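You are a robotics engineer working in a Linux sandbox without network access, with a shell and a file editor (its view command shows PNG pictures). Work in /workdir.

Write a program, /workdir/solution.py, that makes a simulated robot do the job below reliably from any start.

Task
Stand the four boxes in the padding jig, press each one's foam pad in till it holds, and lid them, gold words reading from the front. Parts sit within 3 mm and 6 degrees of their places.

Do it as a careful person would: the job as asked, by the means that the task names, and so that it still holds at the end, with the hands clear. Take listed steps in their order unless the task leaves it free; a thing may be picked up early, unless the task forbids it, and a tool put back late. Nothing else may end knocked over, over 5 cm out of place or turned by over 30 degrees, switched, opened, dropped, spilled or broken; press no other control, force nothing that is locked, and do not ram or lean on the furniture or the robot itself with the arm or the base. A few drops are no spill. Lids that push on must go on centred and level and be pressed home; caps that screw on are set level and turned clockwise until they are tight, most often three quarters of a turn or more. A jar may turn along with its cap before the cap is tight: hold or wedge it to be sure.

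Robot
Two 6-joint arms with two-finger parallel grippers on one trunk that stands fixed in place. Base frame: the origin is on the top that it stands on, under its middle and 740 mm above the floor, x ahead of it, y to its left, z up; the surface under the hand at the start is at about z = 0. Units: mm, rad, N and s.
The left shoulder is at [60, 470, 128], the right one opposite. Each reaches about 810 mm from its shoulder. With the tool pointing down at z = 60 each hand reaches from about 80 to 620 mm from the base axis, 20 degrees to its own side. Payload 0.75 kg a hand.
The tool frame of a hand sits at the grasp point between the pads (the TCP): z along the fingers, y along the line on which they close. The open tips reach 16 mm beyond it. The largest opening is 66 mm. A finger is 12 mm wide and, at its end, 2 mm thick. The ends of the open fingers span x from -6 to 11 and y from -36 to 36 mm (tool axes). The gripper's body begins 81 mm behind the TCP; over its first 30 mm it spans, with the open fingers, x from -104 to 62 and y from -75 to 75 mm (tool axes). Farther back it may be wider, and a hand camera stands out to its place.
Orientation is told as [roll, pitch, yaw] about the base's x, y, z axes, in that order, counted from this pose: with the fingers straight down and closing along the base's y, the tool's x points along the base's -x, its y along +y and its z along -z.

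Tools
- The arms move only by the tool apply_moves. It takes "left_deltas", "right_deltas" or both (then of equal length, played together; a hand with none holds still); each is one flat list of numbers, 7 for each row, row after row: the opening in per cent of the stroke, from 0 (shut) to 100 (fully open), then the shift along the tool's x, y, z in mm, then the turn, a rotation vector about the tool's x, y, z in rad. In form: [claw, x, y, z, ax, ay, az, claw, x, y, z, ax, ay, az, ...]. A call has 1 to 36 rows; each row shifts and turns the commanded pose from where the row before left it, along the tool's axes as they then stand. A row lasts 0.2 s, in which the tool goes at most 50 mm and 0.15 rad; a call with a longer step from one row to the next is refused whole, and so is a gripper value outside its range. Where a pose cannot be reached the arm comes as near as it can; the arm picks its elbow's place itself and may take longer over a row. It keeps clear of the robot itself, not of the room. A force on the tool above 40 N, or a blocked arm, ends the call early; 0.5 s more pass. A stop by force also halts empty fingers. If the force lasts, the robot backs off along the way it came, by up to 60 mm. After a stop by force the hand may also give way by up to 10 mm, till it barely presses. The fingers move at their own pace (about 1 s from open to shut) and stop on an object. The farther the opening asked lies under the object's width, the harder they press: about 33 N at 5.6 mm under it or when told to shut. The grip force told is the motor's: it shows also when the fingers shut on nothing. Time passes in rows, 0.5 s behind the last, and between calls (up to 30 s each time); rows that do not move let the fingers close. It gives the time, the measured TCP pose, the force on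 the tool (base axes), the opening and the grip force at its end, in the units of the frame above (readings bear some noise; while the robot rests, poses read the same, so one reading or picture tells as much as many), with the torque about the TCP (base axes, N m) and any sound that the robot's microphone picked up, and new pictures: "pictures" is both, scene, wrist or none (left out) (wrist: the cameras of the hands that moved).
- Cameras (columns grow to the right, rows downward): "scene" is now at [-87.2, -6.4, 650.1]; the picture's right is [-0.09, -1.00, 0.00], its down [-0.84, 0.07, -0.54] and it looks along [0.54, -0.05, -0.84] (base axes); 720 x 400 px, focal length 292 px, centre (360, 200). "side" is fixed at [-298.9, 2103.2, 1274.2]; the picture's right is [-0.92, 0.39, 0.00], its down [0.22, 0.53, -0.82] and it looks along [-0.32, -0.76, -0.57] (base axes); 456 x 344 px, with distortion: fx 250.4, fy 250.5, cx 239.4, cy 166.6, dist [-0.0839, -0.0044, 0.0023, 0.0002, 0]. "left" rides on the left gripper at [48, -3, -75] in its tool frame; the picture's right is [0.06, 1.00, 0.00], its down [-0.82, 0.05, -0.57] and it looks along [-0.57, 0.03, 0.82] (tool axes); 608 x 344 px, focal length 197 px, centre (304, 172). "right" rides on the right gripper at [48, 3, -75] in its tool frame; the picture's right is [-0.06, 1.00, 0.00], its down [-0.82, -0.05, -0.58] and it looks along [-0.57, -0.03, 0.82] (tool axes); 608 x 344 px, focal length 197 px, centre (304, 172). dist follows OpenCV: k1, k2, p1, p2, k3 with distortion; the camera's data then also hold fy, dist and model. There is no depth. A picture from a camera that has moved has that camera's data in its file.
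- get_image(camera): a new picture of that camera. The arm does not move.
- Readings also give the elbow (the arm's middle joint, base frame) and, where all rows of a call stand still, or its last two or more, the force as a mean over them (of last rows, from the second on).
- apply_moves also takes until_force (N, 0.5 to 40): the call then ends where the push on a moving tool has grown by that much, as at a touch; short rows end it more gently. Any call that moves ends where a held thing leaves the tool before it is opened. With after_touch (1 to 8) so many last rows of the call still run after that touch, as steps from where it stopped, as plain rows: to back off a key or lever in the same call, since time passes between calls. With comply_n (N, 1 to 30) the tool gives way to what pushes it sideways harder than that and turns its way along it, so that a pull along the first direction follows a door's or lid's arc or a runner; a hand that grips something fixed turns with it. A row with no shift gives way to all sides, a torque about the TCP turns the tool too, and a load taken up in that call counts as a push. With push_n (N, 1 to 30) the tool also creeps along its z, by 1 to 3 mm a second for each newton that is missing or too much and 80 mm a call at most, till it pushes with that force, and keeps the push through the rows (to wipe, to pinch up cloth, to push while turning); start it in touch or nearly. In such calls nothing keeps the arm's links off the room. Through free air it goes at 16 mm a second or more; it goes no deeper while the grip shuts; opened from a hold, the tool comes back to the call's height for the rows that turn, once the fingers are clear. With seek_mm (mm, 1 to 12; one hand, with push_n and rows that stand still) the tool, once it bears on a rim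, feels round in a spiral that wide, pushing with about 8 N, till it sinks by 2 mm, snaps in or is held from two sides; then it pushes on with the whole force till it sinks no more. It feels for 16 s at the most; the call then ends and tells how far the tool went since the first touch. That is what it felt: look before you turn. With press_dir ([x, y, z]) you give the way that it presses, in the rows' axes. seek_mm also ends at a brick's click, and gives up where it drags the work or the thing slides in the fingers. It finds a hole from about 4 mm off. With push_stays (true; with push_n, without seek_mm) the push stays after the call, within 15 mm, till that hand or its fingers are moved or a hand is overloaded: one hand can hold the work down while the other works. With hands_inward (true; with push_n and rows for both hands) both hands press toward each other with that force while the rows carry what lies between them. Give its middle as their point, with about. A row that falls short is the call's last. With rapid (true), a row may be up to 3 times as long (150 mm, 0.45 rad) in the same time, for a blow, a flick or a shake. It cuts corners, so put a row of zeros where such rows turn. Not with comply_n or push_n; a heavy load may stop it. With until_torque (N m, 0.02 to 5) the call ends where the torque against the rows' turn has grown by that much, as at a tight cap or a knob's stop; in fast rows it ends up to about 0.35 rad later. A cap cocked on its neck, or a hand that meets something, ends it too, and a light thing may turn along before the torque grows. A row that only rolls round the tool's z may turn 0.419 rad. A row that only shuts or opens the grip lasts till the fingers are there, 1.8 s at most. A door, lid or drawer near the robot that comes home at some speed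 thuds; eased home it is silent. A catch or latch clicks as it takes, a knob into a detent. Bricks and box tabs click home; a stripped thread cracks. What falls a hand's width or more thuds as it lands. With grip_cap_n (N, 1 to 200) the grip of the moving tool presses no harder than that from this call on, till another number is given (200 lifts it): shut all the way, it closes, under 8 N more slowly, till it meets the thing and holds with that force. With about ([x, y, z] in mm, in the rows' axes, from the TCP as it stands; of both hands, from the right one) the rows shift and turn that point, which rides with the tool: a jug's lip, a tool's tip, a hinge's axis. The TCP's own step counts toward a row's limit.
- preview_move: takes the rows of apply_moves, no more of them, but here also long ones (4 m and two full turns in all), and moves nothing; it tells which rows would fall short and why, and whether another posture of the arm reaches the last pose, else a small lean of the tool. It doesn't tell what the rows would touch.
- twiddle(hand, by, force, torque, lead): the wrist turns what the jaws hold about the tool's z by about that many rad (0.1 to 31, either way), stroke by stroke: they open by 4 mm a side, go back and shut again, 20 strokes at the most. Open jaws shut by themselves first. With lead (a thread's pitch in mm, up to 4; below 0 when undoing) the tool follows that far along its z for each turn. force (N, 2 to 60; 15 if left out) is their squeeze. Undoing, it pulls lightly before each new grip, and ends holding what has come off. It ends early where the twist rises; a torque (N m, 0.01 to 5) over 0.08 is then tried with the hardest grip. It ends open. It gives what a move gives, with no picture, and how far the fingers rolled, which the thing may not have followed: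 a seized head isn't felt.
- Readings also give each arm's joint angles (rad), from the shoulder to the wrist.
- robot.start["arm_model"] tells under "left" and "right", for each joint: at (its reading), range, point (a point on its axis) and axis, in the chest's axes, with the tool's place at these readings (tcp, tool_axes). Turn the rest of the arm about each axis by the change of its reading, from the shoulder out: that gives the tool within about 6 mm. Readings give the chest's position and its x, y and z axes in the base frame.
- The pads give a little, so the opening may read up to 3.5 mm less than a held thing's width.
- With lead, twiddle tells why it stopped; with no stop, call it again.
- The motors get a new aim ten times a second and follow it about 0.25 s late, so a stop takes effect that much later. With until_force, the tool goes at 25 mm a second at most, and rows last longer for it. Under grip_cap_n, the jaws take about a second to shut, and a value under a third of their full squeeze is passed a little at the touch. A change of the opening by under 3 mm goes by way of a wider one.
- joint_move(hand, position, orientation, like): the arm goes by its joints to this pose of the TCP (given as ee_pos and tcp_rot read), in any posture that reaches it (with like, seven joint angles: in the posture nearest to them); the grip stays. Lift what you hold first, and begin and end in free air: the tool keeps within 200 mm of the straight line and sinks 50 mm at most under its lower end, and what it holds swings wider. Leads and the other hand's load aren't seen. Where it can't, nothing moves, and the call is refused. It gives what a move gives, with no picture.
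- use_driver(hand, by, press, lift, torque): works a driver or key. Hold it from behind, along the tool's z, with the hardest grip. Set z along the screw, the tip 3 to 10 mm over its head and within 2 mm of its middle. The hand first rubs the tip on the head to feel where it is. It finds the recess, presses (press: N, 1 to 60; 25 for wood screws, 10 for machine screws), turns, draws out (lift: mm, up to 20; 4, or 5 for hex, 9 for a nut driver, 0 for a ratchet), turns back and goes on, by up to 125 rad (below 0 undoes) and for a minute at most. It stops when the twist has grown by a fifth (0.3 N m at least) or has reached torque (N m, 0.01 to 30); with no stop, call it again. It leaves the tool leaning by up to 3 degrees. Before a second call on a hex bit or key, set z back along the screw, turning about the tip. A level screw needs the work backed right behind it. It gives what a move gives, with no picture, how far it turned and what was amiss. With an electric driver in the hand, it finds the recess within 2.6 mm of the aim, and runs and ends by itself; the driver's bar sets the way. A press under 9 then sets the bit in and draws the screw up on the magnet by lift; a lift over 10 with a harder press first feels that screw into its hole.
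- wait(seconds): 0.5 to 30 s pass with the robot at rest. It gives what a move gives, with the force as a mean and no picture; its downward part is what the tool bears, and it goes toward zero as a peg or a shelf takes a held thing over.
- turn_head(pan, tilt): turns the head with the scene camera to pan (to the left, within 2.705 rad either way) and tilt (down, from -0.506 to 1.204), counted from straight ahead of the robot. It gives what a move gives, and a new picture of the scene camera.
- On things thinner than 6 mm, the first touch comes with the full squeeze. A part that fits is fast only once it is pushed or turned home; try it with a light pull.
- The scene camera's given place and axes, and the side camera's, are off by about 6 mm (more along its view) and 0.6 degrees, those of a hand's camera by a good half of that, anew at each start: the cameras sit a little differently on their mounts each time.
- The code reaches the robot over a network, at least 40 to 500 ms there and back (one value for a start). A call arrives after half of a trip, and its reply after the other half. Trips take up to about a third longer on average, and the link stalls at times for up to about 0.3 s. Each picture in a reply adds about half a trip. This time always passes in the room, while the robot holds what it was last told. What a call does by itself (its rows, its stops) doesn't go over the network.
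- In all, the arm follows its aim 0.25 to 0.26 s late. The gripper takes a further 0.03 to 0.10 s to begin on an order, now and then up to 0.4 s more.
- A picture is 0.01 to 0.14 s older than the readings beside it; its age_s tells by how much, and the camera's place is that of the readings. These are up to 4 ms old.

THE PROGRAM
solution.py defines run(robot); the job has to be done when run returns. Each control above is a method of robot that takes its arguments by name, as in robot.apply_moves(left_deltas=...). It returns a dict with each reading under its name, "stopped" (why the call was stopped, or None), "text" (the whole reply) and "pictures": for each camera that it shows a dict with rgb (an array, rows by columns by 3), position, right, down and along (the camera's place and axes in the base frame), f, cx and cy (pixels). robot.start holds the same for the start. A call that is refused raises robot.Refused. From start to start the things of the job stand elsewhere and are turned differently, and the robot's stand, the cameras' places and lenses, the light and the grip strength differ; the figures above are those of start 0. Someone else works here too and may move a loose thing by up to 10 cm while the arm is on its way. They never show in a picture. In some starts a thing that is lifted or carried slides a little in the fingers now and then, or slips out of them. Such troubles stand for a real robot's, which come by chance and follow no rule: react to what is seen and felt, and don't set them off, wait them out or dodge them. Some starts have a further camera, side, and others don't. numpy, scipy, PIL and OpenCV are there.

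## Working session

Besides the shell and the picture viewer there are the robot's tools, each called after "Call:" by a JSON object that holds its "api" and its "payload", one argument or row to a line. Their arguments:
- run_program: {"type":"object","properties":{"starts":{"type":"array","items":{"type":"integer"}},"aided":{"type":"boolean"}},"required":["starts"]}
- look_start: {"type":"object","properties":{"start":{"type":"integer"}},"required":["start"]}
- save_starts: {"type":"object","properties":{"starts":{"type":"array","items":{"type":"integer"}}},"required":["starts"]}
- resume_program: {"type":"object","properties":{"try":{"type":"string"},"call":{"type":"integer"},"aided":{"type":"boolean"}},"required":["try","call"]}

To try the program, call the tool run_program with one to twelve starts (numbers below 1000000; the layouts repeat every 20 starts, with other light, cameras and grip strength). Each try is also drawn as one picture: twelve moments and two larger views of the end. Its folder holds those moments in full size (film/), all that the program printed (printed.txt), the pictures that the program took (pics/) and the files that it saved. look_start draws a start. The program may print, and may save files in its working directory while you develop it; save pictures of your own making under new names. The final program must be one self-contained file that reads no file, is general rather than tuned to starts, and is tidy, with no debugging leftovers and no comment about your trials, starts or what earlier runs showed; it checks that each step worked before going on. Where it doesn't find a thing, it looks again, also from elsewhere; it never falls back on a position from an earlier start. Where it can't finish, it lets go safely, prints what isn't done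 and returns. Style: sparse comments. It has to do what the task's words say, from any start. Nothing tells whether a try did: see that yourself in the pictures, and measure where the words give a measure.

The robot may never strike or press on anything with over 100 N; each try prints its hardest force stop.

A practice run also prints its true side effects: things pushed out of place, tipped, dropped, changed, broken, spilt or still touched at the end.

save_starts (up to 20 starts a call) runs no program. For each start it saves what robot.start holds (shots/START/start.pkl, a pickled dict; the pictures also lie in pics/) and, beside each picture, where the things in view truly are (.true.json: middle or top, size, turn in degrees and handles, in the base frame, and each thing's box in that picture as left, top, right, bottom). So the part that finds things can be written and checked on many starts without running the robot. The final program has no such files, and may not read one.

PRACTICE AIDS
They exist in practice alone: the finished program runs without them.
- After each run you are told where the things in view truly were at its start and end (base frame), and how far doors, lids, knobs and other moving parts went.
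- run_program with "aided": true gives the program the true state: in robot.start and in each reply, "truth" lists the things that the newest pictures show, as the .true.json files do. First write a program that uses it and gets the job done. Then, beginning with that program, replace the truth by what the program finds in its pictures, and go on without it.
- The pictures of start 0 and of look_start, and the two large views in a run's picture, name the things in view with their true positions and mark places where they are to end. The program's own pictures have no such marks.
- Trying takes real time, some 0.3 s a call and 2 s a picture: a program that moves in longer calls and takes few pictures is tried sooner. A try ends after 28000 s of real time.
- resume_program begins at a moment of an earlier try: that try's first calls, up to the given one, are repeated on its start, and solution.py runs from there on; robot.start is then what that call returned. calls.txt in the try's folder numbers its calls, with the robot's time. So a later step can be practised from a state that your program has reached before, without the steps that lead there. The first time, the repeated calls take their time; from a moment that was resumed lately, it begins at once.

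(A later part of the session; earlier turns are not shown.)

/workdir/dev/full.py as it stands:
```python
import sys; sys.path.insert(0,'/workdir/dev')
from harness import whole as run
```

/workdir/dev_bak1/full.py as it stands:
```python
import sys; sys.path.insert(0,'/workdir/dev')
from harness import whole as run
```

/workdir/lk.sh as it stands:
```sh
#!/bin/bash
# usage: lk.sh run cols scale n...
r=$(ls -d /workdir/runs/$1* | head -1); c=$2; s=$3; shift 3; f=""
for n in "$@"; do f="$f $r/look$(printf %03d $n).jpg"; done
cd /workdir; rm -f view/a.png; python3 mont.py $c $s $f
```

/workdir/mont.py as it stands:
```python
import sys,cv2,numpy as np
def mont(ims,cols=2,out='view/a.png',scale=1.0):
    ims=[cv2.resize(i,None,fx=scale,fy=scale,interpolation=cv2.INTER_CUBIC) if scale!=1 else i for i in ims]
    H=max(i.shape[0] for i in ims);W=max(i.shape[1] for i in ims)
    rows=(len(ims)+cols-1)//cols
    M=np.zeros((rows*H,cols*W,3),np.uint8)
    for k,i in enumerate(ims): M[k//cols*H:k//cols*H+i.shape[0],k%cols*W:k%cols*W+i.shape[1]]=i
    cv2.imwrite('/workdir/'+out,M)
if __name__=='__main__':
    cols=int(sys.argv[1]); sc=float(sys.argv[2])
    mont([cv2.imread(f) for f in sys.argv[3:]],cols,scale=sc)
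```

View /workdir/view/a.png

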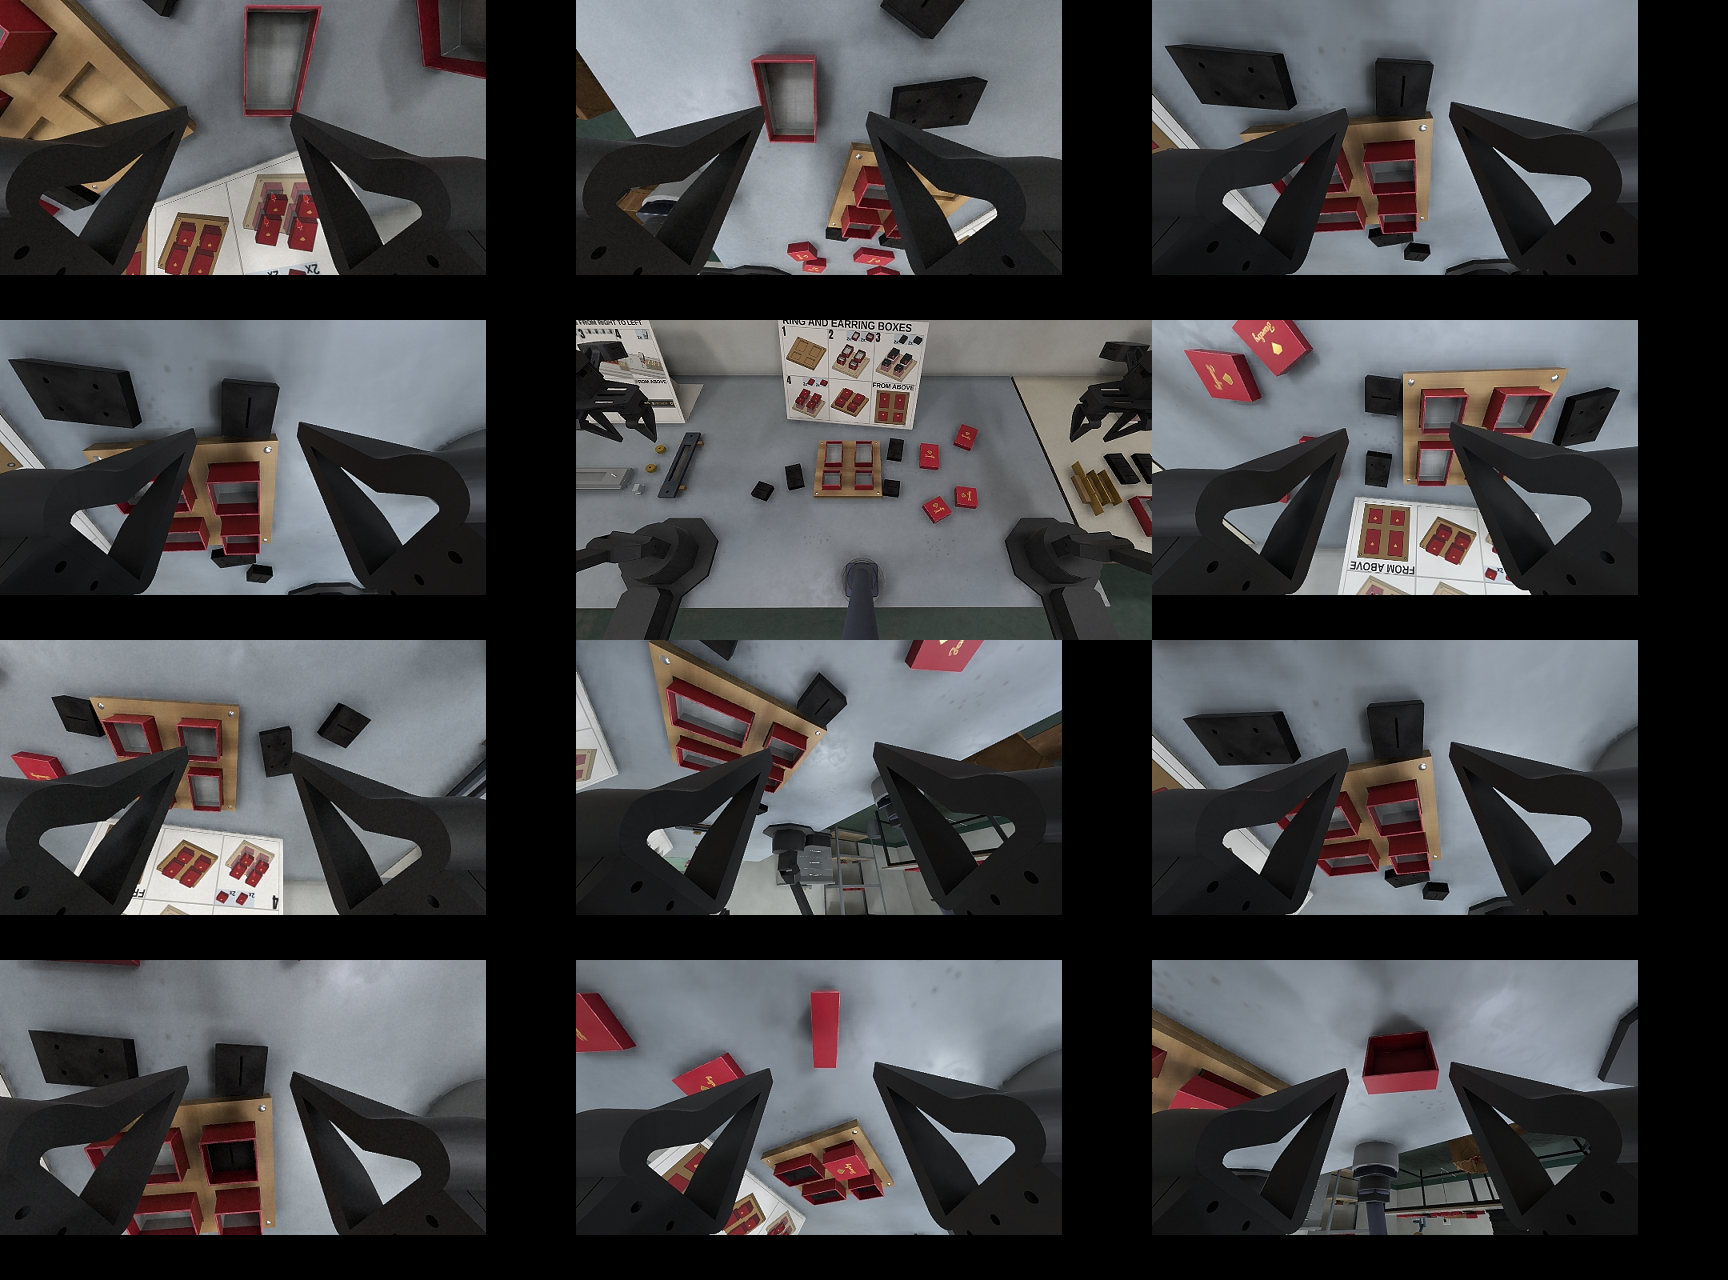

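```bash
cd /workdir; cp solution.py final_v1.py; cp dev/full.py solution.py
```

```text
(no output)
```

Call:
{"api": "run_program", "payload": {
  "starts": [30,32],
  "aided": true
}}

```text
start 30: the program ran to its end; ended at 1375 s after 471 calls; force stops 0; side effects: none; picture: runs/029_start30/film.png
truly, at the start (base frame, mm): ring box middle [160.0, 104.0, 17.0], turned 66.0 degrees; ring box lid middle [185.0, -203.0, 10.0], turned -62.0 degrees; ring box middle [323.0, 414.0, 17.0], turned -112.0 degrees; ring box lid middle [222.0, -289.0, 10.0], turned -7.0 degrees; earring box middle [410.0, 201.0, 14.0], turned -128.0 degrees; earring box lid middle [363.0, -206.0, 8.0], turned -98.0 degrees; earring box middle [450.0, 366.0, 25.0], turned 94.0 degrees; earring box lid middle [438.0, -333.0, 8.0], turned -117.0 degrees; ring pad middle [243.0, 280.0, 9.0], turned -111.0 degrees; ring pad middle [252.0, -83.0, 9.0], turned -98.0 degrees; earring pad middle [290.0, 197.0, 8.0], turned -74.0 degrees; earring pad middle [389.0, -104.0, 8.0], turned -100.0 degrees; leaflet middle [592.0, 33.0, 133.0], turned -96.0 degrees; clamp frame middle [334.0, 538.0, 16.0], turned 0.0 degrees; frame rest middle [334.0, 538.0, 6.0], turned -90.0 degrees
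truly, at the end (base frame, mm): ring box middle [268.0, -5.0, 26.0], turned 90.0 degrees; ring box lid middle [269.0, 87.0, 35.0], turned -90.0 degrees; ring box middle [269.0, 86.0, 26.0], turned -180.0 degrees; ring box lid middle [268.0, -5.0, 35.0], turned -90.0 degrees; earring box middle [361.0, -4.0, 23.0], turned 90.0 degrees; earring box lid middle [361.0, 84.0, 31.0], turned -90.0 degrees; earring box middle [361.0, 85.0, 23.0], turned -90.0 degrees; earring box lid middle [361.0, -4.0, 31.0], turned -90.0 degrees; earring pad middle [361.0, -4.0, 19.0], turned 90.0 degrees; clamp frame middle [334.0, 538.0, 16.0], turned 0.0 degrees; frame rest middle [334.0, 538.0, 6.0], turned -90.0 degrees; long divider middle [249.0, -633.0, 19.0], turned 0.0 degrees; spacer middle [249.0, 630.0, 11.0], turned -86.0 degrees; thumb nut middle [319.0, 625.0, 7.0], turned 90.0 degrees; short divider middle [249.0, -665.0, 19.0], turned 0.0 degrees; divider holder middle [249.0, -665.0, 8.0], turned -90.0 degrees

start 32: the program ran to its end; ended at 915 s after 315 calls; force stops 0; side effects: none; picture: runs/029_start32/film.png
truly, at the start (base frame, mm): ring box middle [140.0, 75.0, 17.0], turned -154.0 degrees; ring box lid middle [142.0, -226.0, 10.0], turned -127.0 degrees; ring box middle [182.0, 267.0, 17.0], turned -103.0 degrees; ring box lid middle [324.0, -338.0, 10.0], turned -6.0 degrees; earring box middle [398.0, 126.0, 14.0], turned -92.0 degrees; earring box lid middle [397.0, -256.0, 8.0], turned -84.0 degrees; earring box middle [488.0, 306.0, 25.0], turned 67.0 degrees; earring box lid middle [465.0, -352.0, 8.0], turned 104.0 degrees; ring pad middle [327.0, 240.0, 9.0], turned -127.0 degrees; ring pad middle [186.0, -62.0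, 9.0], turned -118.0 degrees; earring pad middle [275.0, 160.0, 8.0], turned -96.0 degrees; earring pad middle [337.0, -174.0, 8.0], turned -84.0 degrees; leaflet middle [601.0, -47.0, 133.0], turned -92.0 degrees; clamp frame middle [334.0, 488.0, 16.0], turned 0.0 degrees; frame rest middle [334.0, 488.0, 6.0], turned -90.0 degrees
truly, at the end (base frame, mm): ring box middle [268.0, -55.0, 26.0], turned -90.0 degrees; ring box lid middle [268.0, 36.0, 35.0], turned -90.0 degrees; ring box middle [268.0, 36.0, 26.0], turned 90.0 degrees; ring box lid middle [268.0, -56.0, 35.0], turned -90.0 degrees; earring box middle [361.0, -56.0, 23.0], turned -90.0 degrees; earring box lid middle [360.0, 36.0, 31.0], turned -90.0 degrees; earring box middle [360.0, 36.0, 23.0], turned -90.0 degrees; earring box lid middle [360.0, -56.0, 31.0], turned -90.0 degrees; ring pad middle [268.0, 36.0, 20.0], turned -90.0 degrees; ring pad middle [268.0, -55.0, 20.0], turned 90.0 degrees; earring pad middle [360.0, 36.0, 19.0], turned 90.0 degrees; earring pad middle [361.0, -56.0, 19.0], turned -91.0 degrees; clamp frame middle [334.0, 488.0, 16.0], turned 0.0 degrees; frame rest middle [334.0, 488.0, 6.0], turned -90.0 degrees; spacer middle [249.0, 580.0, 11.0], turned -86.0 degrees; thumb nut middle [319.0, 575.0, 7.0], turned 90.0 degrees
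```

```bash
cd /workdir; for d in runs/029*; do echo == $d; grep -B1 -E "^Troub" $d/log.txt | grep -v '^--' | sed 's/ \+/ /g' | cut -c1-260; done
```

```text
== runs/029_start30
 look#108 r at [249.83 -79.76 73.52] d [ 4.21 -1.49 -0.91] [ 0.42 0.36 -0.53] | jig:0.87/67 rpad:0.53/86 epad:1.00/94 rbox:0.49/67 rbox:0.79/61 ebox:0.63/21 ebox:0.90/61
Trouble: the ring pad is not where it was.
 look#113 r at [247.21 -74.39 72.82] d [0.11 0.29 0. ] [-0.14 0.07 0.21] | jig:0.76/81 rpad:0.29/86 epad:1.00/129 rbox:0.50/68 rbox:0.73/62 ebox:0.67/11 ebox:0.89/41
Trouble: the ring pad is not where it was.
 look#125 r at [246.79 -77.26 75.28] d [ 1.47 -0.44 -0.25] [-0.3 0.04 -0.16] | jig:0.93/67 epad:1.00/101 rpad:0.57/85 rbox:0.77/65 rbox:0.63/69 ebox:0.78/19 ebox:0.94/57
Trouble: the ring pad is not where it was.
 #174 left {} pos [275.1, 91.6, 70.0] F [1.6, -0.2, 1.2] w 29.0 0.8 STOP stopped in row 9 (left hand): the held thing left the tool; the commanded pose is now the measured one 
Trouble: the ring pad slipped out of the fingers.
 look#211 l at [293.49 91.14 87.33] d [0.32 0.23 0.17] [ 0.12 -0.09 -0.13] | jig:0.61/78 epad:1.00/28 epad:0.97/110 rpad*:0.58/74 rbox:0.85/84 rbox:0.00/59 ebox:0.74/19 ebox:0.99/40 rpad:1.00/25 | grip [ 2.87 0.04 17.73] [ 0. 1.51 -0.03]
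Trouble: the ring box has left its pocket.
== runs/029_start32
```

```bash
cd /workdir; ./lk.sh 029_start30 2 1 108 113 125 211; grep -A3 -B3 -E "^Troub|stray" runs/029_start30/log.txt | sed 's/ \+/ /g' | cut -c1-260 | tail -60
```

```text
saved k112 at call 112
STEP (('ring', 45, -52.3), 'pad') call 112
 look#113 r at [247.21 -74.39 72.82] d [0.11 0.29 0. ] [-0.14 0.07 0.21] | jig:0.76/81 rpad:0.29/86 epad:1.00/129 rbox:0.50/68 rbox:0.73/62 ebox:0.67/11 ebox:0.89/41
Trouble: the ring pad is not where it was.
 #114 right {'grip_cap_n': 200} pos [249.4, -77.7, 72.5] F [0.3, -0.9, 0.8] w 66.0 0.1 
 lift r 52 moved [ 0.55 1.49 47.91] dq [ 0. -38. -110. 0. 160. 7.] lag [ 0. 35. 9. -3. 1. -5.] [ 0. 7. -1. -8. 5. -2.]
 look#118 r at [232.75 -51.75 160.06] d [-1.15 4.45 2.16] [-2.48 -2.21 2.32] | jig:0.89/155 rpad:0.56/55 epad:1.00/47 epad:1.00/60 rlid:0.87/62 rlid:1.00/87 rbox:0.84/58 rbox:0.84/53 ebox:0.87/55
--
 look#122 r at [ 265.35 -106.23 148.57] d [ 1.92 -1.97 -0.52] [ 0.11 0.14 -0. ] | jig:0.78/157 epad:1.00/14 rlid:1.00/41 rbox:0.78/37 rbox:0.94/15 ebox:0.90/105 ebox:0.90/35
 look#123 r at [ 223.86 -108.66 152. ] d [-0.82 0.34 2.76] [ 0.01 0.41 -0.06] | jig:0.42/82 elid:1.00/60 epad:1.00/68 epad:1.00/23 rbox:0.88/44 rbox:0.60/40 ebox:0.95/37 ebox:0.92/45
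 look#124 r at [199.15 -74.4 146.56] d [-2.26 1.73 -1.78] [ 0.38 -0.42 0.24] | jig:0.73/131 elid:1.00/18 epad:1.00/42 epad:1.00/65 rlid:1.00/48 rlid:1.00/94 rbox:0.74/46 rbox:0.85/50 ebox:0.94/42
 stray#124 took 2.0 TRUTH [([252.0, -83.0, 9.0], -98.0, 0)]
stray ring pad [246.01 -78.14 9.21] [-0.01 0. 1. ] 2197.6246235026933 0.7955193071217991
 loose earring lid[ 360. -201. 8.] earring lid[ 432. -327. 8.] earring pad[385. -98. 8.] earring pad[284. 204. 8.] ring lid[ 180. -199. 10.] ring lid[ 217. -287. 10.] ring pad[235. 288. 9.] ring pad[246. -78. 9.]
saved k124 at call 124
STEP (('ring', 45, -52.3), 'pad') call 124
 look#125 r at [246.79 -77.26 75.28] d [ 1.47 -0.44 -0.25] [-0.3 0.04 -0.16] | jig:0.93/67 epad:1.00/101 rpad:0.57/85 rbox:0.77/65 rbox:0.63/69 ebox:0.78/19 ebox:0.94/57
Trouble: the ring pad is not where it was.
 #126 right {'grip_cap_n': 200} pos [248.4, -80.9, 73.5] F [-0.6, 0.2, 1.6] w 66.0 0.1 
 lift r 50 moved [ 0.06 0.8 45.21] dq [ 0. -42. -96. 3. 146. 9.] lag [ 1. 27. 20. -0. -3. -5.] [ 2. 4. 1. -8. 8. -4.]
 look#130 r at [ 266.15 -105.16 149.12] d [-0.17 -0.14 0.14] [-0.24 -0.13 -0.13] | jig:0.78/158 epad:1.00/16 rlid:1.00/41 rbox:0.89/37 rbox:0.92/17 ebox:0.91/104 ebox:0.92/32
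 look#131 r at [ 224.94 -110.31 151.5 ] d [-0.32 -1.37 2.02] [0.24 0.55 0.09] | jig:0.73/80 elid:1.00/61 epad:1.00/68 epad:1.00/23 rbox:0.87/44 rbox:0.56/40 ebox:0.94/37 ebox:0.91/45
 look#132 r at [198.63 -73.93 146.4 ] d [-1.62 1.75 -1.76] [ 0.21 -0.25 0.26] | jig:0.74/131 elid:1.00/19 epad:1.00/42 epad:1.00/59 rlid:1.00/48 rlid:1.00/90 rbox:0.76/45 rbox:0.84/47 ebox:0.96/43
 stray#132 took 1.8 TRUTH [([252.0, -83.0, 9.0], -98.0, 0)]
stray ring pad [245.41 -78.54 9.8 ] [-0. -0.01 1. ] 2191.0632720870763 0.7981454207531896
 look#134 l at [270.84 87.73 148.21] d [-0.4 -0.37 -2.4 ] [ 0.14 -0.39 -0.32] | jig:0.98/115 elid:1.00/73 epad:0.87/57 epad:1.00/97 rpad:0.80/47 rpad:0.88/18 rbox:0.77/64 rbox:0.94/72 ebox:0.62/55 ebox:0.84/74
 look#135 l at [274.19 3.63 148.55] d [-0.01 0.76 -0.19] [-0.29 0.05 -0.1 ] | jig:0.89/116 elid:1.00/82 epad:0.98/42 epad:1.00/98 rpad:0.65/37 rbox:0.94/64 rbox:0.84/72 ebox:0.91/76 ebox:0.84/61
 loose earring lid[ 359. -202. 8.] earring lid[ 432. -327. 8.] earring pad[384. -99. 8.] earring pad[284. 204. 8.] ring lid[ 179. -199. 10.] ring lid[ 217. -287. 10.] ring pad[239. 287. 9.] ring pad[246. -79. 9.]
--
 look#169 l at [261.44 90.49 72.72] d [-0.43 0.38 -0.36] [ 0.12 -0.01 -0.06] | jig:0.67/103 rpad*:0.64/58 rbox:0.87/59 rbox:0.83/44 ebox:0.60/9 ebox:0.91/110 | grip [ 4.24 0.01 16.29] [-0. 14.84 -0.05]
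 look#172 l at [261.28 90.56 72.32] d [-0.65 0.18 -0.89] [-0.11 0.05 0.14] | jig:0.63/109 rpad*:0.58/58 rbox:0.89/60 rbox:0.76/44 ebox:0.70/10 ebox:0.89/108 rpad:1.00/16 | grip [ 4.25 0.01 16.31] [-0. 14.64 -0.05]
 #174 left {} pos [275.1, 91.6, 70.0] F [1.6, -0.2, 1.2] w 29.0 0.8 STOP stopped in row 9 (left hand): the held thing left the tool; the commanded pose is now the measured one 
Trouble: the ring pad slipped out of the fingers.
 #175 left {'grip_cap_n': 200} pos [273.2, 90.2, 70.2] F [0.4, -0.1, 0.0] w 40.9 0.1 
 lift l 52 moved [-0.13 -1.18 51.82] dq [ 0. -63. -98. -14. 157. 32.] lag [ 7. 15. 10. -0. -5. 9.] [-1. 4. -2. -5. 5. 2.]
 look#183 l at [234.73 95.1 148.75] d [-0.67 -1.48 1.02] [0.42 0.41 0.03] | jig:1.00/174 epad:1.00/24 epad:1.00/77 rbox:0.58/79 rbox:0.82/68 ebox:0.80/30 ebox:0.87/62 rpad:1.00/27
 look#184 l at [254.79 134.56 151.06] d [1.19 2.1 0.93] [-0.03 -0.13 -0.03] | jig:0.76/124 epad:1.00/30 epad:1.00/28 rbox:0.74/34 rbox:0.59/76 ebox:0.91/55 ebox:0.89/59 rpad:0.97/10
 look#185 l at [293.85 131.38 146.59] d [-0.3 1.29 -2.05] [ 0.01 -0.46 0.23] | jig:0.75/137 epad:1.00/15 epad:0.52/10 rbox:0.87/50 rbox:0.62/73 ebox:0.89/52 ebox:0.85/115 rpad:0.95/9
 stray#185 took 1.7 TRUTH [([268.0, 86.0, 44.0], -90.0, 16)]
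stray ring pad [261.13 91.19 44.12] [-0.29 -0. 0.96] 1926.62884359153 0.9102445738779721
 loose earring lid[ 357. -199. 8.] earring lid[ 432. -327. 8.] earring pad[383. -99. 8.] earring pad[285. 203. 8.] ring lid[ 179. -197. 10.] ring lid[ 217. -283. 10.] ring pad[261. 91. 44.]~
saved k185 at call 185
STEP (('ring', -45, -52.3), 'pad') call 185
--
in ring pad [ 2. -5.48 30.1 -0.03 0.01 0.01] depth 1.017532469831579
 lift l 12 moved [-2.58 6.61 0.65] dq [-2. 1. -5. -1. 38. -4.] lag [-6. 22. 16. 3. -2. -4.] [-4. 2. 0. -1. 5. -4.]
 look#211 l at [293.49 91.14 87.33] d [0.32 0.23 0.17] [ 0.12 -0.09 -0.13] | jig:0.61/78 epad:1.00/28 epad:0.97/110 rpad*:0.58/74 rbox:0.85/84 rbox:0.00/59 ebox:0.74/19 ebox:0.99/40 rpad:1.00/25 | grip [ 2.87 0.04 17.73] [ 0. 1.51 -0.03]
Trouble: the ring box has left its pocket.
 lift l 15 moved [-1.62 1.35 8.35] dq [ 2. -7. -17. 2. 37. 0.] lag [-2. 27. 24. 1. -8. -2.] [-3. 3. 1. -1. 5. -3.]
 look#214 l at [290.15 324.66 44.37] d [2.65 3.63 1.05] [ 0.14 0.29 -0.38] | jig:1.00/30 epad:0.72/85 rpad*:0.69/73 | grip [ 2.76 0.08 17.7 ] [ 0.02 2. -0.09]
 #215 left {'until_force': 7} pos [296.2, 318.5, 24.6] F [-0.4, 1.5, 5.5] w 44.6 9.0 
--
 look#233 l at [192.94 103.73 152.11] d [-1.36 -1.54 1.49] [ 0.23 -0.09 0.17] | jig:0.96/143 epad:1.00/50 rlid:0.54/14 rpad:1.00/57 rbox:0.89/44 ebox:0.92/26 ebox:0.85/51
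 look#234 l at [219.07 143.04 151. ] d [0.74 1.38 1.24] [ 0.08 -0.14 0.1 ] | jig:0.90/120 epad:1.00/26 epad:1.00/53 rbox:0.86/48 ebox:0.90/47 ebox:0.87/43
 look#235 l at [258.88 138.18 147.63] d [ 1. 0.44 -2.35] [ 0. -0.43 0.07] | jig:0.72/120 epad:0.99/33 rbox:0.96/25 ebox:0.82/87 ebox:0.84/94
 stray#235 took 1.9 TRUTH [([260.0, 98.0, 33.0], 89.0, 0)]
stray ring box [253.42 103.35 30.99] [-0.01 -0.03 1. ] 2829.828897595136 0.9069660653811299
 loose earring lid[ 359. -201. 8.] earring pad[384. -99. 8.] earring lid[ 431. -327. 8.] earring pad[284. 203. 8.] ring lid[ 217. -286. 10.] ring lid[ 179. -199. 10.] ring pad[294. 324. 9.] ring box[253. 103. 31.]~
saved k235 at call 235
STEP (('ring', -45, -52.3), 'box') call 235
```

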